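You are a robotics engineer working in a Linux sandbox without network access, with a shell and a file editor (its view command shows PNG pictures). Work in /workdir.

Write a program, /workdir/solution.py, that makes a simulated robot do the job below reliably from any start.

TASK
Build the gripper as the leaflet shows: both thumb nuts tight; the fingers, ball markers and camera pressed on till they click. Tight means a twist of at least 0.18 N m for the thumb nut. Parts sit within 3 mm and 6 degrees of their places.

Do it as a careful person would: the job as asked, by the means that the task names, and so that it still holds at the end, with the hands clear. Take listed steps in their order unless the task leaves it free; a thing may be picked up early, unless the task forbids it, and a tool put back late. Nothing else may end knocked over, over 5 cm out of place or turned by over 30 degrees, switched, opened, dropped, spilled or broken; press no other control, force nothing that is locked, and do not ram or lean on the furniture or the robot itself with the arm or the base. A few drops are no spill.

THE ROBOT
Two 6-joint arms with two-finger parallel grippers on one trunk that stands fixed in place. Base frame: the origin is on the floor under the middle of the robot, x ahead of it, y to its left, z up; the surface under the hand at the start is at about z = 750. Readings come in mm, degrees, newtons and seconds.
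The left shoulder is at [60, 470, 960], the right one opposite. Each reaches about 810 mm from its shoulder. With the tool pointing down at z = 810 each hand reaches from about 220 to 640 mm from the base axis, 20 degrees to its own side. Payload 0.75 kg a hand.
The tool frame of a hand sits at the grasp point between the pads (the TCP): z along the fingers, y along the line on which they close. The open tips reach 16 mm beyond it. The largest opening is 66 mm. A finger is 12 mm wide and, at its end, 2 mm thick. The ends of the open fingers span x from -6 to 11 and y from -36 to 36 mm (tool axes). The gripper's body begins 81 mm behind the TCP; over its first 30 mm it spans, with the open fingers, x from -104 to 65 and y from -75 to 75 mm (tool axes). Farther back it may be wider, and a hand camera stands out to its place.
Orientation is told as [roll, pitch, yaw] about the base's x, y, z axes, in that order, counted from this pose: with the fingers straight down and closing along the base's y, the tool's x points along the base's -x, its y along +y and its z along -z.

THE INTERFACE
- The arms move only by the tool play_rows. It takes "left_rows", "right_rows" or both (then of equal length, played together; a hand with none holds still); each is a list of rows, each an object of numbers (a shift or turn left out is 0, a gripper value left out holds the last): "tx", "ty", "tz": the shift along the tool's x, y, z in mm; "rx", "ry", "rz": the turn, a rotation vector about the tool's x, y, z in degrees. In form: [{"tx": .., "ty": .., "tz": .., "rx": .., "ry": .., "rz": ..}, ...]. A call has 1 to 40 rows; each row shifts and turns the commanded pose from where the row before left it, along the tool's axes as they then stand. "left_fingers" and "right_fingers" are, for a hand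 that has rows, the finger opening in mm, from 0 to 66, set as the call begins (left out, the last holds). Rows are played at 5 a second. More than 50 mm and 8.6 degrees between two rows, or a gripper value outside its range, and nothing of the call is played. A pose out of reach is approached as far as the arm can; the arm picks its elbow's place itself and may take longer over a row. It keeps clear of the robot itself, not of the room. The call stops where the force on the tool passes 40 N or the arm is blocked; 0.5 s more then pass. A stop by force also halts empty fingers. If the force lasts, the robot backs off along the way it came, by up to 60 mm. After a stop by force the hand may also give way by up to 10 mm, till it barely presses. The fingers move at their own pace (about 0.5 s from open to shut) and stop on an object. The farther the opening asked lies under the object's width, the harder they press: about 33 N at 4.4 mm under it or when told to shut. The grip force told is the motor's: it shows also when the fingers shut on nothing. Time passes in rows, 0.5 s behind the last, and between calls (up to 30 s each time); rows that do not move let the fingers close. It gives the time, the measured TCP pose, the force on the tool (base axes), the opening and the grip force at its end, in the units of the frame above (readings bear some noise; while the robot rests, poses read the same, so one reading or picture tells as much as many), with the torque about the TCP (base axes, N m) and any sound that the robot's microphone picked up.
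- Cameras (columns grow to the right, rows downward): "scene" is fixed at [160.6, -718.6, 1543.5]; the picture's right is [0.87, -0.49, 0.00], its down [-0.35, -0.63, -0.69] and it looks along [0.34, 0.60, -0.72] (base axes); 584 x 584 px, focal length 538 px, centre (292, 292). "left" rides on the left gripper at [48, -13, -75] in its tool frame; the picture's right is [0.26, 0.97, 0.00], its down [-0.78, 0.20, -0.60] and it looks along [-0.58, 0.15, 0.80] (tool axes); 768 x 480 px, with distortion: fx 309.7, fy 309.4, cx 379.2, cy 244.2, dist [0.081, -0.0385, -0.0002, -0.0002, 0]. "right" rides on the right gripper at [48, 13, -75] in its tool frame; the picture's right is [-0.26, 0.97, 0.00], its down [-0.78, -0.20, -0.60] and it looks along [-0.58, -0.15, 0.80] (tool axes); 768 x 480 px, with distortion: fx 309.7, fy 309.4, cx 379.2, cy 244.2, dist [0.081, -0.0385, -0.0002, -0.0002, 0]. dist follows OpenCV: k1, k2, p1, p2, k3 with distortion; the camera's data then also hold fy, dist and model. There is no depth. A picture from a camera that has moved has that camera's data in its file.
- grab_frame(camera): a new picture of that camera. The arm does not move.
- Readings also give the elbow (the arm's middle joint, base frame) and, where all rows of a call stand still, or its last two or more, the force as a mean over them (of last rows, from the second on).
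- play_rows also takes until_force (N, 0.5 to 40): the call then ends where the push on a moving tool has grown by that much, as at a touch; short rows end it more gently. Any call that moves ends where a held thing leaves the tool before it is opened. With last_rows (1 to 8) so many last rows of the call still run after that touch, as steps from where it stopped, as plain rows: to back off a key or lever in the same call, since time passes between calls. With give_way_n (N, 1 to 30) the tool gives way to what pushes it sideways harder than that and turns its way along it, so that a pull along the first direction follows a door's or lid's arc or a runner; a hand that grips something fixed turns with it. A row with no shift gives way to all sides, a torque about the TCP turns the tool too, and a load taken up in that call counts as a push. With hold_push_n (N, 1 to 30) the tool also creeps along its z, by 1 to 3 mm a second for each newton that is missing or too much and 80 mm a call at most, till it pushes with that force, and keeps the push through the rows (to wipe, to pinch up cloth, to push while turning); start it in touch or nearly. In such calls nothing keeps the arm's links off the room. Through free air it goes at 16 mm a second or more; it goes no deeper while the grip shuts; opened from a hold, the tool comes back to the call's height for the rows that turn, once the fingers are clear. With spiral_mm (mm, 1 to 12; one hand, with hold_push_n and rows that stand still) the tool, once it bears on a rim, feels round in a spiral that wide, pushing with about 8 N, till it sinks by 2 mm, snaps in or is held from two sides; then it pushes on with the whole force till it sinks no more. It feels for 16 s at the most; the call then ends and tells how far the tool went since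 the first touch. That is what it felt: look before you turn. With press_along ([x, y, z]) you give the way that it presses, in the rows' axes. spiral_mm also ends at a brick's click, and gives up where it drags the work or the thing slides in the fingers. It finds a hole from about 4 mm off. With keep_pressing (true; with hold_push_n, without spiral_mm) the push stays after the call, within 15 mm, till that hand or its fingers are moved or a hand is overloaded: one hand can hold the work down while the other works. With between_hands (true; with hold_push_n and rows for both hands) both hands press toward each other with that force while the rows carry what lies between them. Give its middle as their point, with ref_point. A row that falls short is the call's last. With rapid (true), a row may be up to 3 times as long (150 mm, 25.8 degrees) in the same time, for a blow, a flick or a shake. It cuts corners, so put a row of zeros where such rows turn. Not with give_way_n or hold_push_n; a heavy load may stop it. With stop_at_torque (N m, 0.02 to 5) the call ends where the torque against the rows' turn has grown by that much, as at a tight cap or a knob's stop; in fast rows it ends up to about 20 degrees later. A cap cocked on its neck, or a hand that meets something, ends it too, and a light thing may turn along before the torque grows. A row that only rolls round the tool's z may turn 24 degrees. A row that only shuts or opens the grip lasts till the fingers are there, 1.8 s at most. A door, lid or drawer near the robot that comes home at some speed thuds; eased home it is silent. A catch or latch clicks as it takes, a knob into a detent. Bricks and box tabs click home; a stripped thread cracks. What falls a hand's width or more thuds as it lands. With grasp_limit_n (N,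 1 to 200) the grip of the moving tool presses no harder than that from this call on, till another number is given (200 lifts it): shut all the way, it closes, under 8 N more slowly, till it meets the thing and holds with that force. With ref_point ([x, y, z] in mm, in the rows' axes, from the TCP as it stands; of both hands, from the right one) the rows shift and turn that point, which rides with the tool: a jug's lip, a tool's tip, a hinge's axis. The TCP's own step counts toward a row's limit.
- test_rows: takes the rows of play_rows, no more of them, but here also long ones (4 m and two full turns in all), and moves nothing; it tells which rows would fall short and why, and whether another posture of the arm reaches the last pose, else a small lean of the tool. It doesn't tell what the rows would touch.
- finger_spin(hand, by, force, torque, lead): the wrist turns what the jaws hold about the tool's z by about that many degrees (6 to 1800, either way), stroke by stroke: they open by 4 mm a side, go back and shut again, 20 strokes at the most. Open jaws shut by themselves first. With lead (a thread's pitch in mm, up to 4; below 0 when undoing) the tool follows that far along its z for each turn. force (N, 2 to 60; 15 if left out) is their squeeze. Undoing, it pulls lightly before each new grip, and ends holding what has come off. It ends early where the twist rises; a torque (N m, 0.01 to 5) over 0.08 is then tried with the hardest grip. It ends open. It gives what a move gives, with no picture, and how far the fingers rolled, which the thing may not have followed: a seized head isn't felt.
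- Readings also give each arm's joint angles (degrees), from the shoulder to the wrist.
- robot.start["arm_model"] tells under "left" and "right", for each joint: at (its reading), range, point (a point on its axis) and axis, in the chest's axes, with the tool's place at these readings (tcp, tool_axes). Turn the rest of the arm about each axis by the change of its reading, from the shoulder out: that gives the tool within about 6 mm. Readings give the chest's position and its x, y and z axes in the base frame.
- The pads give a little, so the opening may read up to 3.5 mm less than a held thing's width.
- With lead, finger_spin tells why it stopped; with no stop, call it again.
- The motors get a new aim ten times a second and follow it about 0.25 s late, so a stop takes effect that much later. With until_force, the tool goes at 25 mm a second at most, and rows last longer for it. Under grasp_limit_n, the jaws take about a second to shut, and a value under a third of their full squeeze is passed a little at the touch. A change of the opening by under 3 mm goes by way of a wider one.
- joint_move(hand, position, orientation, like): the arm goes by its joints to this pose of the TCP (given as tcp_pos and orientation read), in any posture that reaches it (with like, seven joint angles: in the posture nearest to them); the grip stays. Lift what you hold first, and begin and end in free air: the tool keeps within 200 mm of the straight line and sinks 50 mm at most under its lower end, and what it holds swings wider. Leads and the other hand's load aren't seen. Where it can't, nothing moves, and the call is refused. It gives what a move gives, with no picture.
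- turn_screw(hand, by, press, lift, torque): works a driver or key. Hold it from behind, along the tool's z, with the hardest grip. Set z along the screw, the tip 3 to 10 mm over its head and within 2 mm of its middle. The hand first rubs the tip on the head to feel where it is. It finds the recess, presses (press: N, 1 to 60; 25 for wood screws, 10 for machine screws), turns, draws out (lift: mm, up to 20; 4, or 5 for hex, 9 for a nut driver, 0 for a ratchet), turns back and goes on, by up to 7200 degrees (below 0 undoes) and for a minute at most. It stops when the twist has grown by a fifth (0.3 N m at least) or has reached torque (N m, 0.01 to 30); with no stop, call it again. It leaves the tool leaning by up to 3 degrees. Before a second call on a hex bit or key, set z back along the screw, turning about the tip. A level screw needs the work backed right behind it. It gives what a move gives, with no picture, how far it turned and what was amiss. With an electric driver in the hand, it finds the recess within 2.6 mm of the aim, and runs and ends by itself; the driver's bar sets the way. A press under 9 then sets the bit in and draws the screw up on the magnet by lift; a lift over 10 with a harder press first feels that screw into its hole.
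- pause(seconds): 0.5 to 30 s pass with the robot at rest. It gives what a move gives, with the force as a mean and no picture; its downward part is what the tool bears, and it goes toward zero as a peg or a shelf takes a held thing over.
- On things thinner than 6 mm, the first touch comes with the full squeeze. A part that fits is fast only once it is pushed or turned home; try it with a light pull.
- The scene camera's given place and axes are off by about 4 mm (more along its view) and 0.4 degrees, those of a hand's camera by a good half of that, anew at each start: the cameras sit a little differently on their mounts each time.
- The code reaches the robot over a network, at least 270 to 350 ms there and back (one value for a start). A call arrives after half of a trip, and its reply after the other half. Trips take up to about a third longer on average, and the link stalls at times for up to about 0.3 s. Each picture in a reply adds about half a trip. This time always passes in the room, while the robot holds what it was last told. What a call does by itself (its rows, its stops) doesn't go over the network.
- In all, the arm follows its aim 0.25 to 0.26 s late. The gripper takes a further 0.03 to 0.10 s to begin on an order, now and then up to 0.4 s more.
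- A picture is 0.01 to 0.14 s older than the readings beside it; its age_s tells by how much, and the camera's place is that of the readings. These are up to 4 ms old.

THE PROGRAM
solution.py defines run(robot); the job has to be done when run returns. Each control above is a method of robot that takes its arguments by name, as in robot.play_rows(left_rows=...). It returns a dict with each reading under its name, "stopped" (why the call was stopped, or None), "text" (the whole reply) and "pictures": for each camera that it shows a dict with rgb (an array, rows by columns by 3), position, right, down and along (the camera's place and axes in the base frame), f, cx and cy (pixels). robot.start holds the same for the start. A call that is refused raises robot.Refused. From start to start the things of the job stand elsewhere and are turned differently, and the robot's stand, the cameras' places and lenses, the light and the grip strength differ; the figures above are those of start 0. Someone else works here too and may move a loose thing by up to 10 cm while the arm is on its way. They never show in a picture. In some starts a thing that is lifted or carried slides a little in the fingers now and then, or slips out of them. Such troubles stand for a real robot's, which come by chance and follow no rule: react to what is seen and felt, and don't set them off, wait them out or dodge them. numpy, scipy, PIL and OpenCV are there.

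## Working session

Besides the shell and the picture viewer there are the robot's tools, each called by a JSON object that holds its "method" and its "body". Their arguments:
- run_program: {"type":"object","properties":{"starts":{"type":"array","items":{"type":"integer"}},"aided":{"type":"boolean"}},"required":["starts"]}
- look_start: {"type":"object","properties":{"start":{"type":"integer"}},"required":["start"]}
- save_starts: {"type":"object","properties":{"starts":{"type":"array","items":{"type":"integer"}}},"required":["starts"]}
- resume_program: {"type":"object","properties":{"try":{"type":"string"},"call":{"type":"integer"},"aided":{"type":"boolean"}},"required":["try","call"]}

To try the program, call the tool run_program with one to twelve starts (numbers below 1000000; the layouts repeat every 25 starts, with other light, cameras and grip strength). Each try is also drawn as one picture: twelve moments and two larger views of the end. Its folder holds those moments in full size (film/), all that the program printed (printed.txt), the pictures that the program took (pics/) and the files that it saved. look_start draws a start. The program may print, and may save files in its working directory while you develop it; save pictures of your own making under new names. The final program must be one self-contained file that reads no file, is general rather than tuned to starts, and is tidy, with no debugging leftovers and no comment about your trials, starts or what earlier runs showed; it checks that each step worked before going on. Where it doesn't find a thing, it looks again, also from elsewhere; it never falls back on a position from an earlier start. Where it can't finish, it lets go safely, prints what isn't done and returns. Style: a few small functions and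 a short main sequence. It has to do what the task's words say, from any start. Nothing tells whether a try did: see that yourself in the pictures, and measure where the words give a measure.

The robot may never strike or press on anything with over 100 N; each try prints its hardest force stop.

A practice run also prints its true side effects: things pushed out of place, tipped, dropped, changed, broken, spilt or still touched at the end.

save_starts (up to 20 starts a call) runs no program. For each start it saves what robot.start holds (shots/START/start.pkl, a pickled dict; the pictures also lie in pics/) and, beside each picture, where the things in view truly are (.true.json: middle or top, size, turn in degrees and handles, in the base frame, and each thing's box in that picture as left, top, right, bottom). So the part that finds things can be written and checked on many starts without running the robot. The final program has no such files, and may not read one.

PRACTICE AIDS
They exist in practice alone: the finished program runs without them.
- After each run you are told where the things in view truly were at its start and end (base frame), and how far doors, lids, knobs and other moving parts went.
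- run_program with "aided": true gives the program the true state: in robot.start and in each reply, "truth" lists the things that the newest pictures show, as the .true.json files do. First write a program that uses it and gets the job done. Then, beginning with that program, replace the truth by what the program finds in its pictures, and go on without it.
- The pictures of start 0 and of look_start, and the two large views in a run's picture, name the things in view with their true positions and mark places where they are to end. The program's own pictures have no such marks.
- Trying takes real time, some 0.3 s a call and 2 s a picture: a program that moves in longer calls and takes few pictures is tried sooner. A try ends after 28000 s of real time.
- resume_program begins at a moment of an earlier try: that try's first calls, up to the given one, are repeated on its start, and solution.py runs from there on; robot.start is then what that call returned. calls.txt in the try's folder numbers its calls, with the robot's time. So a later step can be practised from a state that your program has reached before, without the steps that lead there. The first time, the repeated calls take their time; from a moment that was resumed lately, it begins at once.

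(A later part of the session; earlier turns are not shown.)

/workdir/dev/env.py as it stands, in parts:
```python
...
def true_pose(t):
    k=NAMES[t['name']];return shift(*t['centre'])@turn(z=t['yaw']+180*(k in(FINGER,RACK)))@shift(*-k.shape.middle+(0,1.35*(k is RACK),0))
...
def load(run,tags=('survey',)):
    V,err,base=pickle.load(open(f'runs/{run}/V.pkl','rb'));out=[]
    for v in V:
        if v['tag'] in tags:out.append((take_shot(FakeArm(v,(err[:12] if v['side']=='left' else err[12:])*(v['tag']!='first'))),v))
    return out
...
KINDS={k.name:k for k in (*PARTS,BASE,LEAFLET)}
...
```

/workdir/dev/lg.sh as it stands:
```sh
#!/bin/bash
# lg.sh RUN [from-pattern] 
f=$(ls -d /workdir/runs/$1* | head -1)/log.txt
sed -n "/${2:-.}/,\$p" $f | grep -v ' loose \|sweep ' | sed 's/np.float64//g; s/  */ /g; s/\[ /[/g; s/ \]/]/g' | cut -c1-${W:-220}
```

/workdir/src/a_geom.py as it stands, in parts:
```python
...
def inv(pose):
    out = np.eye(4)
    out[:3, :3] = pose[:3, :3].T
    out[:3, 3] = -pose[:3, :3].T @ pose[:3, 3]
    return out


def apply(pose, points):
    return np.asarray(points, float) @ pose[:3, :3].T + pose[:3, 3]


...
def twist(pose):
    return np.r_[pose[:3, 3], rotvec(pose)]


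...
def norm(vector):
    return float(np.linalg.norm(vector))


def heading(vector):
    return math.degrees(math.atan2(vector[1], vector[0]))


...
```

View /workdir/tmp/a.png

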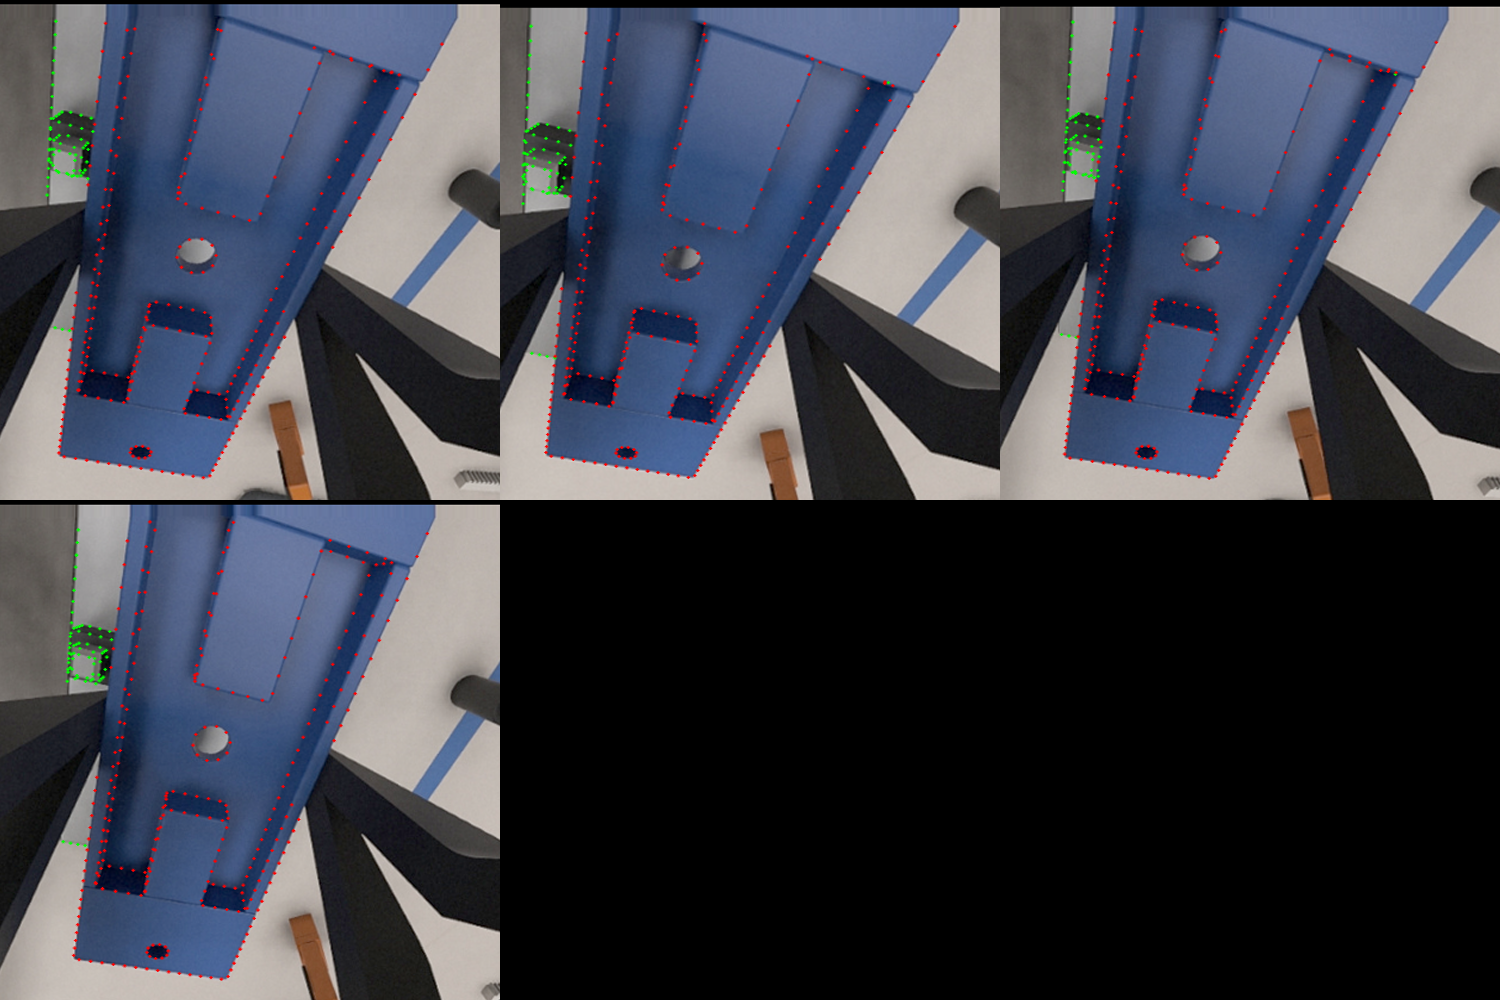

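```bash
cd /workdir; cat dev/env.py | head -40; cat > dev/tr.py <<'E'
# tr.py RUN name from to : believed vs true pose of held part relative to base, for each sight
exec(open('/workdir/dev/env.py').read())
r,name,a,b=sys.argv[1:5]
for f in sorted(glob.glob(glob.glob(f'runs/{r}')[0]+'/k/*_base.pkl')):
    c=int(os.path.basename(f)[:4])
    if not int(a)<=c<=int(b):continue
    d=pickle.load(open(f,'rb'));T=d['truth'] or []
    B=[t for t in T if t['name']=='gripper base'];P=[t for t in T if name in t['name']]
    if not(B and P):print(c,'no truth',[t['name'] for t in T]);continue
    p=min(P,key=lambda t:norm(np.array(t['centre'])-B[0]['centre']))
    bel=twist(inv(d['items'][0][1])@d['items'][-1][1]);tr=twist(inv(true_pose(B[0]))@true_pose(p))
    print(c,'believed',bel,'true',tr[:3],round(tr[5],1),'yaws',B[0]['yaw'],p['yaw'],p.get('tilt'),'base',B[0]['centre'])
E
python dev/tr.py 017_start12 deck 140 215
```

```text
import os,sys,pickle,json,glob,time
os.chdir('/workdir')
for f in sorted(glob.glob('src/*.py')):exec(compile(open(f).read(),f,'exec'))
log=lambda *a:None
keep=log
np.set_printoptions(precision=2,suppress=True,linewidth=170)
NAMES={'gripper base':BASE,'stepper motor':MOTOR,'driver board':BOARD,'guide deck':DECK,'brass pinion':PINION,'toothed rack':RACK,'slotted cover':COVER,'thumb nut':NUT,'gripper finger':FINGER,'ball marker':MARKER,'wrist camera':CAMERA}
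def true_pose(t):
    k=NAMES[t['name']];return shift(*t['centre'])@turn(z=t['yaw']+180*(k in(FINGER,RACK)))@shift(*-k.shape.middle+(0,1.35*(k is RACK),0))
class FakeArm(Arm):
    def __init__(s,v,err):
        s.side,s.raw,s.mount,s.gap,s.errors=v['side'],v['raw'],v['mount'],v['gap'],err;s.robot=s;s.v=v;s.white=v.get('white')
    def grab_frame(s,camera):return {'pictures':{camera:s.v['pic']}}
def load(run,tags=('survey',)):
    V,err,base=pickle.load(open(f'runs/{run}/V.pkl','rb'));out=[]
    for v in V:
        if v['tag'] in tags:out.append((take_shot(FakeArm(v,(err[:12] if v['side']=='left' else err[12:])*(v['tag']!='first'))),v))
    return out
def show(shot,gam=.7):return (255*(shot.rgb/255)**gam).astype('uint8')[...,::-1].copy()
def draw(shot,items,n=400,crop=True,focus=None):
    im=show(shot);L=[outline(shot,s,p,[(a,b) for a,b in items if b is not p])[1] for s,p in items];px=np.concatenate(L)
    f=px if focus is None or not len(L[focus]) else L[focus]
    if not len(f):f=np.array([[100,0],[668,480.]])
    lo,hi=f.min(0),f.max(0);c=(lo+hi)/2;h=(hi-lo).max()/2+15;k=n/(2*h)
    M=np.array([[k,0,n/2-k*c[0]],[0,k,n/2-k*c[1]]])
    im=cv2.warpAffine(im,M,(n,n),flags=cv2.INTER_CUBIC)
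    for u in px@M[:,:2].T+M[:,2]:cv2.circle(im,tuple(np.round(u*16).astype(int)),14,(0,255,0),-1,cv2.LINE_AA,4)
    return im
def grid(L,cols):
    L=L+[L[0]*0]*(-len(L)%cols)
    return np.vstack([np.hstack(L[i:i+cols]) for i in range(0,len(L),cols)])
def ortho(shot,P,xs,ys,res):
    X,Y=np.meshgrid(np.arange(*xs,res),np.arange(*ys,res));pts=apply(inv(shot.pose)@P,np.stack([X,Y,0*X],-1));px=shot.pixels(pts)
    return cv2.remap(show(shot),px.astype('f4'),None,cv2.INTER_LINEAR),shot.sees(px)&(pts[...,2]>20),pts[...,2]

KINDS={k.name:k for k in (*PARTS,BASE,LEAFLET)}
def kept(f):
    d=pickle.load(open(f,'rb'));d['pic']['rgb']=cv2.imread(f[:f.rindex('/')+5]+'.jpg')[...,::-1].copy();sh=Shot(d['pic'],d['pose'],d['white'])
    sh.free=np.unpackbits(d['free']).astype(bool).reshape(480,768);d['items']=[(KINDS[n].shape,p) for n,p in d['items']];return sh,d
142 believed [-1.03 -2.3  91.    0.01  0.22 -0.22] true [-0.17 -1.99 92.  ] -180.0 yaws -85.0 95.0 1 base [279.0, -31.0, 789.0]
142 believed [-1.13 -2.28 91.    0.02  0.22 -0.12] true [-0.17 -1.99 92.  ] -180.0 yaws -85.0 95.0 1 base [279.0, -31.0, 789.0]
146 believed [-1.09 -1.   78.47 -0.43  0.28  0.27] true [-0.09 -1.   80.  ] -180.0 yaws -85.0 95.0 1 base [279.0, -31.0, 789.0]
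150 believed [-0.93  0.23 81.32  0.22 -0.09  0.25] true [ 0.  0. 83.] 179.0 yaws -85.0 94.0 0 base [279.0, -31.0, 789.0]
153 believed [-0.49  0.22 69.   -0.22  4.2   0.31] true [ 1.   -0.09 71.  ] 179.0 yaws -85.0 94.0 4 base [279.0, -31.0, 789.0]
156 believed [-0.11 -2.5  92.28 -0.25  0.33 -0.08] true [ 0.73 -3.08 94.  ] 179.0 yaws -85.0 94.0 1 base [279.0, -31.0, 789.0]
156 believed [ 0.02 -2.53 92.26 -0.27  0.34 -0.27] true [ 0.73 -3.08 94.  ] 179.0 yaws -85.0 94.0 1 base [279.0, -31.0, 789.0]
160 believed [ 2.92  0.42 82.94  0.26 -0.5  -0.29] true [ 3.08  0.73 84.  ] 179.0 yaws -85.0 94.0 0 base [279.0, -31.0, 789.0]
164 believed [-1.99  0.89 76.62 -0.19  0.51  0.2 ] true [-1.91  1.17 78.  ] 179.0 yaws -85.0 94.0 1 base [279.0, -31.0, 789.0]
168 believed [ 2.75 -0.39 82.42  0.14 -0.09 -0.24] true [ 2.99 -0.26 84.  ] 179.0 yaws -85.0 94.0 0 base [279.0, -31.0, 789.0]
171 believed [-0.43 -1.09 68.06 -0.25 -5.33 -0.33] true [-1.08 -0.91 70.  ] 179.0 yaws -85.0 94.0 5 base [279.0, -31.0, 789.0]
174 believed [ 0.82  0.13 93.32 -0.01  0.28  0.44] true [ 1.   -0.09 95.  ] 179.0 yaws -85.0 94.0 1 base [279.0, -31.0, 789.0]
178 believed [-1.12 -0.44 78.88 -0.14  0.14 -0.15] true [-0.09 -1.   80.  ] 179.0 yaws -85.0 94.0 0 base [279.0, -31.0, 789.0]
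182 believed [ 2.21 -0.58 83.01 -0.14 -0.39 -0.3 ] true [ 2.9  -1.26 85.  ] 179.0 yaws -85.0 94.0 0 base [279.0, -31.0, 789.0]
186 believed [-3.01 -0.3  76.75 -0.06  0.36  0.3 ] true [-2.08 -0.82 78.  ] 179.0 yaws -85.0 94.0 1 base [279.0, -31.0, 789.0]
190 believed [ 4.41 -4.27 73.96 -0.11 -0.18 -0.34] true [ 4.63 -4.42 76.  ] 178.0 yaws -85.0 93.0 0 base [279.0, -31.0, 789.0]
194 believed [-0.17 -2.18 68.56 -0.01 -4.31 -0.49] true [-0.17 -1.99 70.  ] 178.0 yaws -85.0 93.0 4 base [279.0, -31.0, 789.0]
197 believed [ 2.18  0.67 98.44  0.49 -0.48 -0.05] true [  3.08   0.73 100.  ] 179.0 yaws -85.0 94.0 0 base [279.0, -31.0, 789.0]
201 believed [ 1.32  1.15 81.37  0.1  -0.28  0.03] true [ 2.08  0.82 83.  ] 179.0 yaws -85.0 94.0 0 base [279.0, -31.0, 789.0]
204 believed [ 0.05 -0.26 81.96  0.01  0.05 -0.12] true [ 1.   -0.09 84.  ] 179.0 yaws -85.0 94.0 0 base [279.0, -31.0, 789.0]
208 believed [ 3.12 -0.71 73.81  0.03 -0.26 -0.15] true [ 3.98 -0.35 76.  ] 179.0 yaws -85.0 94.0 0 base [279.0, -31.0, 789.0]
212 believed [ 0.03 -1.53 73.32 -0.07 -0.87 -0.37] true [ 0.91 -1.08 75.  ] 178.0 yaws -85.0 93.0 1 base [279.0, -31.0, 789.0]
215 believed [ 0.96  0.83 98.9   0.3  -0.15  0.21] true [  2.08   0.82 101.  ] 179.0 yaws -85.0 94.0 0 base [279.0, -31.0, 789.0]
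```

```bash
cd /workdir; W=170 dev/lg.sh 017_start34 "===== 3" | grep -v "creep\|SAVED" | head -90
```

```text
147|396 ===== 3 pinion
147|396 plans [((0.0), True, 'right', 0, 14, 34, [612.0, -501.0, 766.0])]
150|412 refit pinion [(0.62), (0.61)] [1.98 1.34 1.31 0.04 -0.12 -0.16] off 2
153|417 refit pinion [(0.73)] [0.02 -0.19 -0.02 0.03 -0.07 0.21] off 2
155|422 at grasp [1.62 -0.35 0.01 -0.04 0.18 -0.09] gap 12.2 14
157|424 load pinion [0.79] [-0.07 0.59 0.56 0.05 0.12 -0.04] gap 12.2
160|437 load pinion [0.42, 0.61] [-0.09 0.03 4.82 -0.27 2.01 -0.01] gap 12.2
160|437 base right 0.67 [0.53 -0.94 -0.47 0.03 -0.08 0.15] 1.0
160|437 line 5.05 [-2.37 -4.97 -7.81 0.06 2.02 -0.17]
164|445 load pinion [0.64] [-0.09 -0.06 -0. -0.01 0.13 0.01] gap 12.2
164|445 base right 0.66 [0.04 0.02 -0.49 0.03 -0.05 0.06] 0.7
164|445 line 1.44 [-1.13 0.98 -0.55 0.06 0.03 -0.19]
168|454 load pinion [0.64] [-0.09 -0.04 0.07 -0.02 -0.03 0.01] gap 12.2
168|454 base right 0.65 [-0.17 0.14 -0.28 0.15 -0.01 -0.14] 0.7
168|454 line 1.17 [-0.55 -1.17 -0.75 -0.18 0.03 -0.12]
172|462 load pinion [0.65] [-0.05 -0.04 0.04 -0. -0.04 0.] gap 12.2
172|462 base right 0.67 [-0.17 -0.11 -0.24 -0.02 -0.02 0.01] 0.2
172|462 line 1.48 [0.95 -1.02 -1.51 0.14 -0.02 -0.1]
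173|464 entered [1.47 -1.92 8.14 -0.24 -0.06 0.14] [1.4, 0.3, 2.9] False
174|464 load pinion [0.66] [-0.01 0.01 0.03 -0.01 -0.02 -0.] gap 12.2
174|464 base right 0.64 [-0.01 0.41 0.45 0.09 0.06 0.18] 1.0
175|467 lowered [0.66 -1.12 1.11 0.12 0.01 0.07] [-0.1, 1.8, 9.0] False
176|467 load pinion [0.61, 0.6] [-0.02 -0.01 -0.06 -0.03 0.05 0.] gap 12.2
176|467 base right 0.65 [0.39 -0.16 -0.61 0.17 0.06 -0.1] 1.9
176|467 height 2.0
180|474 base right 0.68 [-0.35 -0.34 -0.48 -0.04 -0.03 -0.12] 0.9
180|474 seat pinion 0.67 [0.31 -1.89 1.14 0.64 0.03 -0.01] TRUE [0.5 -2.2 0.6] yaw 0 tilt 0
180|474 ===== 6 cover
180|474 plans [((1.8), True, 'left', 0, 56, 66, [512.0, 336.0, 769.0])]
183|486 refit cover [(0.98)] [0.64 0.19 0.34 -0.01 -0.19 0.29] off 2
188|496 refit cover [(0.98)] [0.08 -0.06 -0.03 -0.06 -0.08 -0.06] off 2
190|500 at grasp [-0.56 -0.77 0.73 0.02 -0.04 -0.02] gap 55.3 56
192|502 load cover [0.86] [-0.16 0.35 -0. -0.01 -0.04 0.] gap 55.3
194|508 load cover [0.92] [0.14 -0.05 2.67 0.07 0.34 -0.1] gap 55.3
194|508 base left 0.64 [1.24 0.6 0.08 0.04 -0.04 -0.39] 0.9
194|508 line 3.19 [2.41 0.92 -7.46 0.04 1. -0.48]
197|513 load cover [0.93] [-0.01 0.01 0.22 -0.05 -0.07 0.03] gap 55.3
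197|513 base left 0.66 [0.1 0.27 0.08 -0. 0.01 -0.22] 0.1
197|513 line 0.56 [0.4 -0.05 1.07 -0.1 -0.08 -0.29]
198|517 entered [0.94 -0.68 13.85 -0.18 0.12 0.12] [1.5, -2.6, 8.9] False
199|523 bear 3 2.5 [-0.3 -0.91 12.93 0.22 0.21 -0.18] [4.2, -9.7, 0.5] False
200|528 bear 3 4 [-0.07 -1.33 12.85 -0.29 0.03 0.53] [7.2, -14.9, 2.4] False
201|528 load cover [0.9] [0.18 -0.01 -0.21 -0.14 -1.24 0.06] gap 55.3
201|528 base left 0.68 [-0.11 -0.34 -0.61 -0.16 -0.03 0.35] 1.4
204|533 load cover [0.91] [-0.03 -0.04 0.04 -0.02 -0.13 -0.1] gap 55.3
204|533 base left 0.67 [0.09 0.17 0.03 0.04 -0.03 -0.34] 0.3
204|533 line 1.45 [-0.26 -0.67 -16.33 -0.09 -0.51 -0.47]
207|538 load cover [0.92] [-0.02 0.02 0.04 0.01 -0.02 0.02] gap 55.3
207|538 base left 0.64 [0.36 -0.42 0.06 -0.01 -0.03 -0.33] 0.3
207|538 line 1.43 [0.44 0.94 -0.53 -0.04 0.28 -0.29]
210|544 load cover [0.92] [0.01 -0.01 -0.02 -0.02 0.01 0.01] gap 55.3
210|544 base left 0.64 [0.61 0.66 0.21 -0.03 -0.01 0.06] 0.5
210|544 line 1.24 [0.72 -0.99 2.11 -0.29 0.18 -0.02]
214|552 load cover [0.93] [-0.01 -0. 0.02 0.01 0. -0.] gap 55.3
214|552 base left 0.62 [-0.53 -0.14 0.05 0. 0.01 -0.13] 0.2
214|552 line 1.11 [0.37 0.56 2.21 -0.03 -0.03 -0.36]
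215|555 entered [0.21 -1.25 13.7 0.05 -0.03 -0.41] [0.4, 1.9, 3.3] False
216|561 bear 3 2.5 [-0.23 -1.65 13.01 -0.14 0.18 -0.3] [8.0, -16.4, 1.2] False
217|566 bear 3 4 [-0.22 -1.7 13.01 0.06 0.37 -0.41] [5.4, -12.5, 0.7] False
218|566 load cover [0.91] [0.22 -0.01 -0.22 -0.03 -1.51 0.05] gap 55.3
218|566 base left 0.67 [-0.56 0.16 -0.37 -0.05 -0.08 0.79] 1.5
221|571 load cover [0.9] [-0.04 -0. 0.01 0.02 -0.07 -0.09] gap 55.3
221|571 base left 0.66 [-0.33 -0.21 0.02 0.03 -0. -0.46] 0.6
221|571 line 2.36 [1.58 -1.6 -14.55 0.04 0.12 -0.43]
225|579 load cover [0.92] [0.01 0.01 0.04 -0.01 -0.04 0.02] gap 55.3
225|579 base left 0.67 [0.39 0.03 0.15 -0.02 0.02 -0.17] 0.2
225|579 line 0.52 [0.06 0.29 0.12 0.15 -0.13 0.21]
226|583 entered [1.77 0.36 13.86 0.23 -0.44 -0.09] [1.4, -1.2, 7.5] False
227|588 bear 3 2.5 [0.27 0.21 12.49 -0.06 0.07 0.32] [8.8, -16.9, 2.3] False
228|588 load cover [0.9] [-0.07 0.01 -0.01 0.03 0.74 -0.08] gap 55.3
228|588 base left 0.65 [-0.44 0.28 0.23 0.11 -0.02 0.73] 1.2
231|593 load cover [0.9] [-0.03 0.02 0. -0. 0.06 -0.02] gap 55.3
231|593 base left 0.6 [0.4 -0.17 0.02 0.03 -0. -0.31] 0.3
231|593 line 3.56 [-0.67 -2.99 -11.87 0.12 -0.11 -0.28]
235|601 load cover [0.91] [0. -0.01 0.01 -0.04 -0. 0.] gap 55.3
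235|601 base left 0.65 [0.39 -0.07 0.02 0.05 0.01 -0.32] 0.3
235|601 line 1.23 [-0.02 -0.77 0.26 0.09 -0.02 -0.31]
239|609 load cover [0.92] [0.01 0.01 -0.01 0.01 0.01 -0.] gap 55.3
239|609 base left 0.66 [-0. 0.12 0.04 -0.01 0.02 -0.15] 0.1
239|609 line 0.71 [0.37 0.37 4.38 0.13 0.27 0.04]
243|617 load cover [0.91] [-0.02 -0. 0. -0.01 0.01 -0.] gap 55.3
243|617 base left 0.7 [0.08 -0.12 -0. 0.03 -0.01 -0.01] 0.0
243|617 line 0.42 [-0.12 -0.11 -3.86 -0.02 -0.2 0.14]
244|621 entered [0.34 -0.45 13.65 0.12 -0.4 -0.09] [0.9, -0.7, 7.1] False
245|627 bear 3 2.5 [-0.2 -0.77 13.15 0.13 -0.19 0.21] [6.5, -12.6, 2.0] False
246|632 bear 3 4 [-0.19 -1.37 13.06 -0.17 -0.19 0.12] [6.6, -14.7, 3.5] False
247|632 load cover [0.87] [0.18 -0.02 -0.37 -0.07 -0.85 0.06] gap 55.3
247|632 base left 0.68 [-0.79 0.05 -0.36 -0.03 -0.07 1.] 2.1
250|637 load cover [0.89] [-0.02 -0. 0.02 0.05 -0.06 -0.09] gap 55.3
250|637 base left 0.65 [0.23 -0.24 0.06 0.03 0. -0.52] 0.7
```

```bash
cd /workdir; W=170 dev/lg.sh 017_start17 "===== 4" | grep -v "creep\|SAVED" | head -110
```

```text
150|399 ===== 4 rack
153|412 refit rack [(0.54), (0.29)] [1.26 0.05 -2.57 0.25 -0.03 -0.12] off 5
155|417 refit rack [(0.71)] [-4.13 -0.66 -1.37 0.39 0.17 -0.37] off 5
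231|679 refit rack [(0.49), (0.47)] [3.23 -1.12 0.29 0.33 0.12 -2.96] off 164
234|692 refit rack [(0.28), (0.42)] [61.22 -10.98 20.96 7.13 -76.79 -23.16] off 601
237|707 refit rack [(0.39), (0.34)] [4.09 1.42 0.59 -0.87 -0.09 0.05] off 378
243|722 refit rack [(0.55), (0.62)] [4.15 -0.02 -0.21 -0.51 0.06 0.68] off 5
243|722 plans [((15.0), False, 'right', -50, 11.5, 31.5, [769.0, -446.0, 770.0]), ((2.3), True, 'right', 0, 11.5, 31.5, [495.0, -283.0, 770.0])]
245|727 refit rack [(0.64), (0.63)] [0.34 0.15 -1.31 0.21 -0.04 -0.7] off 5
249|734 refit rack [(0.61), (0.52)] [0.59 0.11 -0.79 0.46 -0.21 -0.06] off 5
251|740 at grasp [0.47 1.8 0.3 -0.25 -0.02 -0.44] gap 10.0 11.5
253|742 load rack [0.67] [0.17 0.68 0.08 -0.29 -0.2 -1.8] gap 10.0
255|748 load rack [0.72] [0.15 0.02 -0.2 -0.11 -0.01 0.2] gap 10.0
255|748 base right 0.77 [-2.23 -0.53 -0.21 -0.73 -0.29 -0.19] 10.3
255|748 line 2.19 [-1.75 -1.86 -12.62 -0.41 0.23 -0.21]
259|756 load rack [0.7] [-0.1 -0.27 -0.64 -0.19 -0.09 0.19] gap 10.0
259|756 base right 0.72 [-0.01 -0.3 -0.62 -0.49 -0.2 0.03] 5.4
259|756 line 0.83 [0.36 -0.86 -1.08 -0.29 -0.16 0.14]
260|758 entered [0.97 -1.09 8.54 -0.11 -0.06 -0.22] [0.3, -1.2, 7.3] False
261|764 bear 3 2.5 [-3.11 0.85 4.69 0.46 0.81 0.39] [-3.8, -7.0, -0.9] False
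262|764 load rack [0.69] [0.22 -0.15 -0.75 -0.03 -3.71 0.83] gap 10.0
262|764 base right 0.73 [-0.34 -0.13 -0.5 -0.49 -0.11 -0.11] 5.3
263|766 lowered [0.4 -0.08 0.12 0.18 0.21 0.12] [-4.0, -9.9, 0.2] False
264|766 load rack [0.72] [0.05 -0.18 -0.29 0.23 -0.18 -0.04] gap 10.0
264|766 base right 0.72 [0.19 0.24 -0.38 -0.46 -0.15 0.1] 4.9
264|766 height 0.4
268|772 base right 0.72 [-0.6 0.53 -0.4 -0.35 -0.09 0.17] 3.5
268|772 seat rack 0.77 [0.16 -1.45 -0.12 1.02 0.42 0.73] TRUE [-0.6 0.7 -0.2] yaw 0 tilt 0
268|772 ===== 5 rack
268|772 plans [((15.1), False, 'right', -50, 11.5, 31.5, [769.0, -446.0, 770.0])]
270|780 refit rack [(0.49), (0.48)] [-5.63 -3.65 -4.79 -0.76 -0.04 0.39] off 5
274|788 refit rack [(0.61), (0.54)] [4.48 1.73 1.59 0.56 -0.62 0.07] off 4
277|796 at grasp [0.63 0.34 0.57 0.07 0.16 -0.15] gap 10.9 11.5
279|798 load rack [0.51, 0.55] [0.34 -0.43 -1.18 1.52 -0.12 3.6] gap 10.9
282|811 load rack [0.47, 0.62] [1.77 -0.01 -1.99 0.86 -0.82 -0.64] gap 11.1
285|818 put [0.26 2.05 -0.77 0.17 -0.08 -0.05]
287|822 plans [((2.3), True, 'right', 0, 11.5, 31.5, [296.0, -238.0, 771.0])]
289|826 refit rack [(0.67), (0.5)] [0.28 0.31 -1.07 0.39 -0.12 -0.34] off 7
293|834 refit rack [(0.63), (0.62)] [-0.42 -0.38 -0.85 0.19 0.05 -0.22] off 7
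295|839 at grasp [-1.79 -0.02 -0.83 -0.12 -0.47 -0.] gap 10.0 11.5
297|841 load rack [0.65] [0.06 -0.43 -0.29 0.21 0.1 0.04] gap 10.0
299|846 load rack [0.77] [0.15 -0.04 -0.26 0.24 0.26 -0.18] gap 10.0
299|846 base right 0.63 [0.75 0.56 0.09 -0.13 -0.27 0.09] 2.2
299|846 line 1.95 [1.25 -0.26 -10.58 0.23 0.91 0.18]
302|851 load rack [0.7] [0.05 0.01 0.14 0.1 -0.23 0.15] gap 10.0
302|851 base right 0.67 [-0.11 -0.32 -0.06 -0.22 -0.26 -0.07] 2.3
302|851 line 0.34 [0.23 0.36 0.76 0.19 0.02 -0.02]
303|854 entered [-2.07 -1.28 5.56 -0.12 0.3 0.17] [-0.7, -0.5, 2.2] False
304|854 load rack [0.75] [-0.04 -0.07 0.03 0.1 0.08 0.03] gap 10.0
304|854 base right 0.69 [-0.23 0.45 -0.29 -0.2 -0.17 0.11] 1.8
305|856 lowered [-0.25 1.15 0.49 0.24 -0.16 0.23] [0.1, 1.3, 2.5] False
306|856 load rack [0.7] [-0.03 -0.01 0.06 0.07 -0.05 -0.07] gap 10.0
306|856 base right 0.66 [0.23 -0.3 0.02 -0.2 -0.15 0.06] 1.3
306|856 height 0.2
310|862 base right 0.76 [-0.84 0.23 -0.19 0.09 -0.11 0.15] 1.0
310|862 seat rack 0.84 [0.17 0.27 -0.42 0.31 -0.98 -0.07] TRUE [0.4 0.6 -0.1] yaw 0 tilt 0
310|862 ===== 6 cover
310|862 plans [((2.4), True, 'left', 0, 56, 66, [575.0, 291.0, 765.0])]
313|874 refit cover [(0.97)] [0.14 -1.35 0.91 0.16 -1.31 0.52] off 5
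317|881 refit cover [(0.91)] [0.05 0.15 -0.77 0.05 -0.18 0.] off 6
319|885 at grasp [0.11 1.55 -1.4 -0.29 0.03 0.02] gap 55.8 56
321|888 load cover [0.74] [0.18 -0.01 -0.4 -0.09 -0.28 0.03] gap 55.8
323|893 load cover [0.75] [-0.09 0.09 0.14 0.23 -0.05 0.02] gap 55.8
323|893 base left 0.7 [0.98 -0.94 -0.14 -0.05 -0.06 -0.23] 0.7
323|893 line 3.55 [-2.53 -2.23 -13.84 -0.13 -0.23 -0.05]
327|901 load cover [0.78] [-0.04 -0.02 0.06 0.02 -0.02 0.02] gap 55.8
327|901 base left 0.74 [1.07 -0.34 -0.13 -0.02 -0.05 -0.12] 0.5
327|901 line 2.01 [-1.78 0.65 -1.14 -0.16 -0.27 -0.04]
331|909 load cover [0.8] [0.08 -0.07 -0.3 0.15 0.19 -0.09] gap 55.8
331|909 base left 0.75 [0.6 -0.17 -0.07 -0.01 -0.03 0.09] 0.2
331|909 line 2.59 [1.31 -1.75 2.5 0.31 1.11 0.13]
335|917 load cover [0.8] [-0.02 0.03 0.04 0.07 -0.03 0.03] gap 55.8
335|917 base left 0.74 [0.65 0.22 -0.04 -0.01 -0. -0.02] 0.2
335|917 line 4.13 [3.71 -0.84 3.71 0.51 0.89 0.06]
336|920 entered [-1.54 0.02 14.5 0.2 0.54 0.22] [5.0, -8.5, 10.6] False
337|926 bear 3 2.5 [-0.7 -2.71 14.73 -0.21 0.25 -0.12] [7.8, -14.3, 2.9] False
338|931 bear 3 4 [-0.65 -1.99 14.63 0.08 0.37 -0.3] [8.6, -14.7, 4.1] False
339|931 load cover [0.75] [0.16 0.04 -0.27 -0.38 -1.08 0.14] gap 55.8
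339|931 base left 0.5 [0.56 -0.54 0.51 0.01 0.3 0.36] 2.0
339|931 base left 0.54 [2.36 -0.56 0.48 0.05 0.2 0.45] 2.3
342|935 load cover [0.74] [-0.03 -0.12 -0.15 0.17 0.02 -0.24] gap 55.8
342|935 base left 0.7 [-0.6 0.32 0.09 0.02 0.05 -0.2] 0.4
342|935 line 5.03 [2.3 -3.98 -16.18 0.19 0.33 -0.34]
346|943 load cover [0.79] [-0.02 0.02 0.1 -0.01 -0.05 0.07] gap 55.8
346|943 base left 0.7 [-0.8 0.15 0.15 0.02 0.04 -0.04] 0.3
346|943 line 3.72 [3.38 -0.43 5.03 0.44 0.54 0.16]
350|951 load cover [0.78] [-0.07 0.04 0.18 -0.03 -0.11 0.06] gap 55.8
350|951 base left 0.73 [-0.12 -0.2 0.01 0. 0.01 -0.05] 0.0
350|951 line 2.47 [1.8 -1.5 1.79 0.2 0.09 0.05]
354|959 load cover [0.79] [0.06 -0.06 -0.2 0.03 0.14 -0.07] gap 55.8
354|959 base left 0.64 [-0.76 -1.23 -0.07 -0.02 0. -0.44] 1.3
354|959 line 5.57 [4.61 -1.61 4.4 0.4 1.35 -0.38]
355|962 entered [-0.03 -1.83 13.52 -0.12 0.36 -0.2] [0.4, -1.2, 7.2] False
356|967 bear 3 2.5 [-1.17 -1.69 6.82 -0.34 0.65 -0.16] [8.6, -16.4, 0.1] False
357|967 load cover [0.54, 0.8] [0.58 0.03 -0.61 -0.4 -5.82 0.04] gap 55.8
357|967 base left 0.45 [0.9 0.96 0.2 -0. 0.09 0.52] 1.5
357|967 base left 0.47 [3.72 1.01 0.23 -0.04 0.12 0.52] 4.4
357|967 base left 0.45 [0.81 0.98 0.35 0. -0.08 0.58] 0.4
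357|967 TROUBLE cover the base is not where it was
364|988 base? 0.11 [302.61 -62.14 749.79 0.61 -0.49 94.12]
364|988 base? 0.07 [187.82 33.69 750.9 -0.38 0.37 163.02]
367|1001 base? 0.37 [300.23 -44.9 750.09 0.7 -0.46 94.19]
369|1006 settle right 0.69 [0.19 0.43 -1.11 0.11 -0.29 0.27]
372|1017 plans []
372|1017 TROUBLE cover there is no way to take it
372|1017 plans []
372|1017 TROUBLE cover there is no way to take it
372|1017 plans []
372|1017 TROUBLE cover there is no way to take it
372|1017 plans []
```

```bash
cd /workdir; cat > tmp/q.py <<'E'
exec(open('/workdir/dev/env.py').read())
for r,name in (('017_start17','cover'),('017_start34','cover'),('017_start12','deck'),('017_start21','deck'),('017_start1','camera'),('017_start2','rack')):
    f=sorted(glob.glob(f'runs/{r}/k/*_sweep.pkl'))[-1];d=pickle.load(open(f,'rb'))
    print(r,f[-20:],[ (apply(p,KINDS[n].shape.middle).round(),p[:3,2].round(2),round(heading(p[:3,0]))) for n,p in d['items'] if n==name])
    print('   truth',[(t['centre'],t['yaw'],t.get('tilt')) for g in sorted(glob.glob(f'runs/{r}/k/*.pkl'))[-3:] for t in pickle.load(open(g,'rb'))['truth'] or [] if name in t['name']])
E
python tmp/q.py; cat dev/lay.py | head -30; cat dev/p2.py
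```

```text
017_start17 /0372_0163_sweep.pkl [(array([577., 294., 762.]), array([ 0.1 , -0.01, -0.99]), 89), (array([637., 307., 763.]), array([ 0.3 , -0.08, -0.95]), 88), (array([ 687., -738.,  772.]), array([-0.12, -0.07,  0.99]), 60)]
   truth [([307.0, -44.0, 824.0], -86.0, 5), ([581.0, 293.0, 769.0], -90.0, 0), ([581.0, 293.0, 769.0], -90.0, 0)]
017_start34 /0266_0125_sweep.pkl [(array([513., 338., 768.]), array([-0.09, -0.01, -1.  ]), 87), (array([ 668., -124.,  779.]), array([-0.14,  0.02,  0.99]), 92), (array([574., 357., 769.]), array([ 0.32, -0.31, -0.9 ]), 79), (array([525., 356., 751.]), array([-0.01, -0.01,  1.  ]), 88), (array([ 651., -735.,  769.]), array([-0.12, -0.03,  0.99]), 57), (array([543., -90., 781.]), array([-0.08,  0.11,  0.99]), 94)]
   truth [([281.0, -34.0, 830.0], -78.0, 1), ([281.0, -34.0, 830.0], -78.0, 1), ([511.0, 339.0, 769.0], -92.0, 0)]
017_start12 /0230_0107_sweep.pkl [(array([590., 349., 769.]), array([-0.01, -0.01, -1.  ]), 76)]
   truth [([279.0, -31.0, 807.0], 94.0, 1), ([279.0, -31.0, 807.0], 94.0, 1), ([596.0, 343.0, 774.0], -104.0, 0)]
017_start21 /0140_0058_sweep.pkl [(array([648., 307., 767.]), array([-0.32, -0.  , -0.95]), 92), (array([626., 307., 792.]), array([0.99, 0.02, 0.15]), 91)]
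   truth [([646.0, 312.0, 767.0], -88.0, 19), ([646.0, 312.0, 767.0], -88.0, 19), ([646.0, 312.0, 767.0], -88.0, 19)]
017_start1 /0228_0090_sweep.pkl [(array([ 604., -412.,  765.]), array([ 0.02,  0.  , -1.  ]), 130)]
   truth [([218.0, -49.0, 799.0], -90.0, 1), ([218.0, -49.0, 799.0], -90.0, 1), ([601.0, -413.0, 772.0], 130.0, 0)]
017_start2 /0100_0046_sweep.pkl [(array([ 572., -502.,  770.]), array([-0., -0.,  1.]), -105), (array([675., 201., 773.]), array([-0.,  0.,  1.]), -109), (array([698., 218., 772.]), array([0.  , 0.01, 1.  ]), 178), (array([ 666., -171.,  772.]), array([-0., -0.,  1.]), 92), (array([673., 159., 771.]), array([-0., -0.,  1.]), 90), (array([ 671., -250.,  770.]), array([ 0.01, -0.01,  1.  ]), -77), (array([662., 200., 773.]), array([0.  , 0.02, 1.  ]), -87), (array([ 682., -192.,  773.]), array([ 0., -0.,  1.]), 180), (array([ 660., -247.,  773.]), array([-0.,  0.,  1.]), 88), (array([ 642., -229.,  773.]), array([-0.  ,  0.01,  1.  ]), -167)]
   truth [([690.0, -228.0, 756.0], 105.0, 92), ([275.0, -47.0, 823.0], -79.0, 0), ([690.0, -228.0, 756.0], 105.0, 92), ([275.0, -47.0, 822.0], -79.0, 0), ([690.0, -228.0, 756.0], 105.0, 92), ([275.0, -47.0, 822.0], -79.0, 0)]
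import json,pickle,numpy as np,glob
from PIL import Image
for s in range(25):
    d={}
    for c in ['scene','left','right']:
        for t in json.load(open(f'shots/{s}/pics/000_{c}.true.json'))['things']:
            d[(t['name'],tuple(t['centre']))]=t
    st=pickle.load(open(f'shots/{s}/start.pkl','rb'))
    p=st['pictures']['scene']
    print('---',s,'scene',p['position'],p['along'],p['f'],p['rgb'].shape,'L',st['left_tcp_pos'],'R',st['right_tcp_pos'],st['chest position'],st['pictures']['left']['f'])
    print('; '.join(f"{k[0].split()[-1]} {int(t['centre'][0])},{int(t['centre'][1])},{int(t.get('foot_top_z',[0])[0])} y{t.get('yaw')}"+(f" t{t['tilt']}" if t.get('tilt') else '') for k,t in sorted(d.items())))
for k in range(3):
    im=Image.new('RGB',(584*3,584*3))
    for i in range(9):
        s=k*9+i
        if s<25: im.paste(Image.open(f'shots/{s}/pics/000_scene.png').resize((584,584)),(584*(i%3),584*(i//3)))
    im.save(f'tmp/scenes{k}.png')
exec(open('/workdir/dev/env.py').read())
log=lambda *a:print(*a) if a[0]=='plans' else 0
locate=lambda b,k:sorted([t for t in b.loose if t.kind is k],key=lambda t:-t.score)[:sum(s.kind is k and s not in b.built for s in STEPS)]
class B(Bench):
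        d=pickle.load(open(path,'rb'));s.gauge=Gauge();s.gauge.__dict__.update(d['gauge']);th=lambda t:t and Thing(KINDS[t[0]],t[1],t[2])
        s.leaflet=th(d['leaflet']);s.loose=[th(t) for t in d['loose']];s.lost_at=None;s.built={STEPS[i]:p for i,p in d['built']}
for r in sys.argv[1:]:
    b=B(r);base=Thing(BASE,b.gauge.base);t0=time.time()
    path=plan_slide(base.pose,b.things(base),0)
    if path:
        p=plan_carry(base,[(0,path[-1])],b.things(base),30,40,path[::2]);print(p and(p.side,p.grasp.pitch,p.grasp.width,p.cost),time.time()-t0);b.gauge.base=path[-1]
    for s in STEPS[len(b.built):]:
        t0=time.time();print(s.kind.name,end=' ')
        for _ in range(3):
            p,d=choose(b,s)
            if p is None:break
            b.loose.remove(p.thing)
            if d:b.built[s]=inv(b.gauge.base)@p.goal;break
            b.loose.append(Thing(s.kind,p.goal,.9))
        if time.time()-t0>2:print('   time',time.time()-t0)
```

```bash
cd /workdir; W=190 dev/lg.sh 017_start1/ "=====" 2>/dev/null | head -1; sed -n '/=====/,$p' runs/017_start1/log.txt | grep -v ' loose \|sweep \|creep\|SAVED\| base ' | sed 's/np.float64//g; s/  */ /g' | cut -c1-200 | head -70
```

```text
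111|300 ===== 13 camera
111|300 plans [((0.0), True, 'right', 0, 34, 54, [605.0, -410.0, 770.0])]
113|306 refit camera [(0.76)] [-1.93 -2.28 -0.57 0.15 -0.1 0.78] off 4
116|311 refit camera [(0.74)] [ 0.11 0.33 -1.08 0.27 -0.18 0.02] off 4
118|316 at grasp [ 2.34 0.19 1.79 -0.24 0.08 0.34] gap 33.2 34
120|318 load camera [0.67] [-0.37 -0.84 -0.93 0.24 0.16 -0.46] gap 33.2
122|326 load camera [0.71] [-0.07 0.01 -0.15 0.11 0.02 -0.12] gap 33.2
122|326 line 0.84 [ 0.91 0.11 -12.43 0.29 -0.28 -0.12]
126|334 load camera [0.72] [ 0.15 0.01 -0.06 -0.02 -0.06 -0.07] gap 33.2
126|334 line 0.55 [ 0.52 0.25 0.02 0.06 -0.08 -0.06]
127|336 entered [ 0.35 -0.15 7.85 0.03 -0.14 0.04] [0.8, 0.1, 2.4] False
128|336 load camera [0.73] [ 0.02 0.02 -0.04 -0.02 0.03 -0.01] gap 33.2
129|338 > play_rows None heard: snap
129|338 lowered [-0.16 0.15 -0.01 0.11 -0.05 -0.03] [-0.6, -4.3, 4.3] False
130|338 load camera [0.68] [ 0. 0.01 -0.01 -0.01 0.16 0.01] gap 33.2
130|338 height -0.1
131|341 bear 8 0.0 [ 0.01 -0.02 -0.11 -0.03 0.03 0.06] [-0.3, -0.5, 16.3] False
133|344 bear 14 0.0 [ 0.02 0.06 -0.12 0.17 0.03 0.06] [0.5, -1.1, 26.7] False
135|348 bear 20 0.0 [ 0.07 0.06 -0.13 0.17 -0.07 0.06] [-1.4, -2.6, 34.3] False
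137|351 > play_rows stopped in row 6 (right hand): the force on the tool passed its limit at 40 N (the readings are from after the stop); the commanded pose is now the measured one stops so far: 1, th
137|351 bear 27 0.0 [-0.09 -0.07 -0.31 -0.12 0.03 0.16] [1.6, 4.7, 2.0] False
138|352 > play_rows None stops so far: 1, the hardest at 40 N
139|354 > play_rows None heard: pop / stops so far: 1, the hardest at 40 N
140|355 > joint_move None stops so far: 1, the hardest at 40 N
141|356 > play_rows None stops so far: 1, the hardest at 40 N
142|356 load camera [0.71] [-0.04 -0.01 -0.07 0.01 0.3 0.04] gap 33.0
142|356 line 2.46 [ 0.71 -2.14 -11.83 0.09 0.31 -0.3 ]
143|359 > play_rows None stops so far: 1, the hardest at 40 N
144|362 > play_rows None stops so far: 1, the hardest at 40 N
145|364 > play_rows None stops so far: 1, the hardest at 40 N
146|364 load camera [0.72] [ 0.05 0.02 -0.03 0. 0.03 -0. ] gap 33.0
146|364 line 1.5 [ 0.57 -1.12 -1.86 0.29 0.43 0.05]
147|367 > play_rows None stops so far: 1, the hardest at 40 N
148|367 load camera [0.72] [ 0.04 0.01 -0.02 -0.01 -0.11 0.06] gap 33.0
148|367 line 0.95 [ 0.77 0.5 -0.64 -0.21 -0.13 -0.09]
149|370 > play_rows None stops so far: 1, the hardest at 40 N
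149|370 entered [-0.53 0.12 8.14 -0.02 0.18 0.16] [0.6, 0.0, 2.3] False
150|370 load camera [0.72] [-0.01 0. 0.02 -0.01 0.02 0. ] gap 33.0
151|372 > play_rows None stops so far: 1, the hardest at 40 N
151|372 lowered [-0.29 0.38 0.54 0.11 0.12 0. ] [0.1, -1.8, 5.7] False
152|372 load camera [0.69] [-0.04 -0.02 0.06 -0.02 0.08 0.05] gap 33.0
152|372 height 0.6
153|374 > play_rows None stops so far: 1, the hardest at 40 N
153|374 bear 8 0.0 [-0.16 -0.04 -0.23 0.1 0.01 -0.08] [1.1, -1.1, 14.7] False
154|376 > play_rows None stops so far: 1, the hardest at 40 N
155|378 > play_rows None stops so far: 1, the hardest at 40 N
155|378 bear 14 0.0 [-0.16 -0.08 -0.22 -0. 0.01 -0.08] [1.4, 2.0, 26.5] False
156|379 > play_rows None stops so far: 1, the hardest at 40 N
157|381 > play_rows None stops so far: 1, the hardest at 40 N
157|381 bear 20 0.0 [-0.16 -0.08 -0.22 -0. 0.01 -0.08] [0.7, 2.1, 38.4] False
158|382 > play_rows None stops so far: 1, the hardest at 40 N
159|384 > play_rows stopped in row 6 (right hand): the force on the tool passed its limit at 40 N (the readings are from after the stop); the commanded pose is now the measured one stops so far: 2, th
159|384 bear 27 0.0 [-0.16 -0.18 -0.42 -0. 0.01 0.02] [-1.0, -4.0, -0.3] False
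160|385 > play_rows None stops so far: 2, the hardest at 40 N
161|387 > play_rows None heard: pop / stops so far: 2, the hardest at 40 N
162|388 > joint_move None stops so far: 2, the hardest at 40 N
163|390 > play_rows None stops so far: 2, the hardest at 40 N
164|390 load camera [0.73] [-0.02 -0.01 -0.16 0.01 0.35 0.02] gap 33.0
164|390 line 3.36 [ 1.19 -2.77 -12.79 0.23 0.41 0.1 ]
165|392 > play_rows None stops so far: 2, the hardest at 40 N
166|395 > play_rows None stops so far: 2, the hardest at 40 N
167|397 > play_rows None stops so far: 2, the hardest at 40 N
168|397 load camera [0.74] [ 0.05 0.02 -0.05 -0. -0.03 0.05] gap 33.0
168|397 line 0.84 [-0.19 -0.8 -0.89 0.04 0.04 -0.01]
169|400 > play_rows None stops so far: 2, the hardest at 40 N
169|400 entered [-0.32 -0.35 7.78 0.16 0.14 0.28] [0.2, 0.6, 3.5] False
170|400 load camera [0.72] [ 0.01 0.01 -0. 0.01 -0.04 0.04] gap 33.0
171|402 > play_rows None heard: snap / stops so far: 2, the hardest at 40 N
171|402 lowered [ 0.05 0.18 -0.33 -0.2 0.09 -0.08] [-0.8, -3.1, 3.7] False
172|402 load camera [0.72] [ 0. -0.01 0.01 -0. 0.01 0.01] gap 33.0
```

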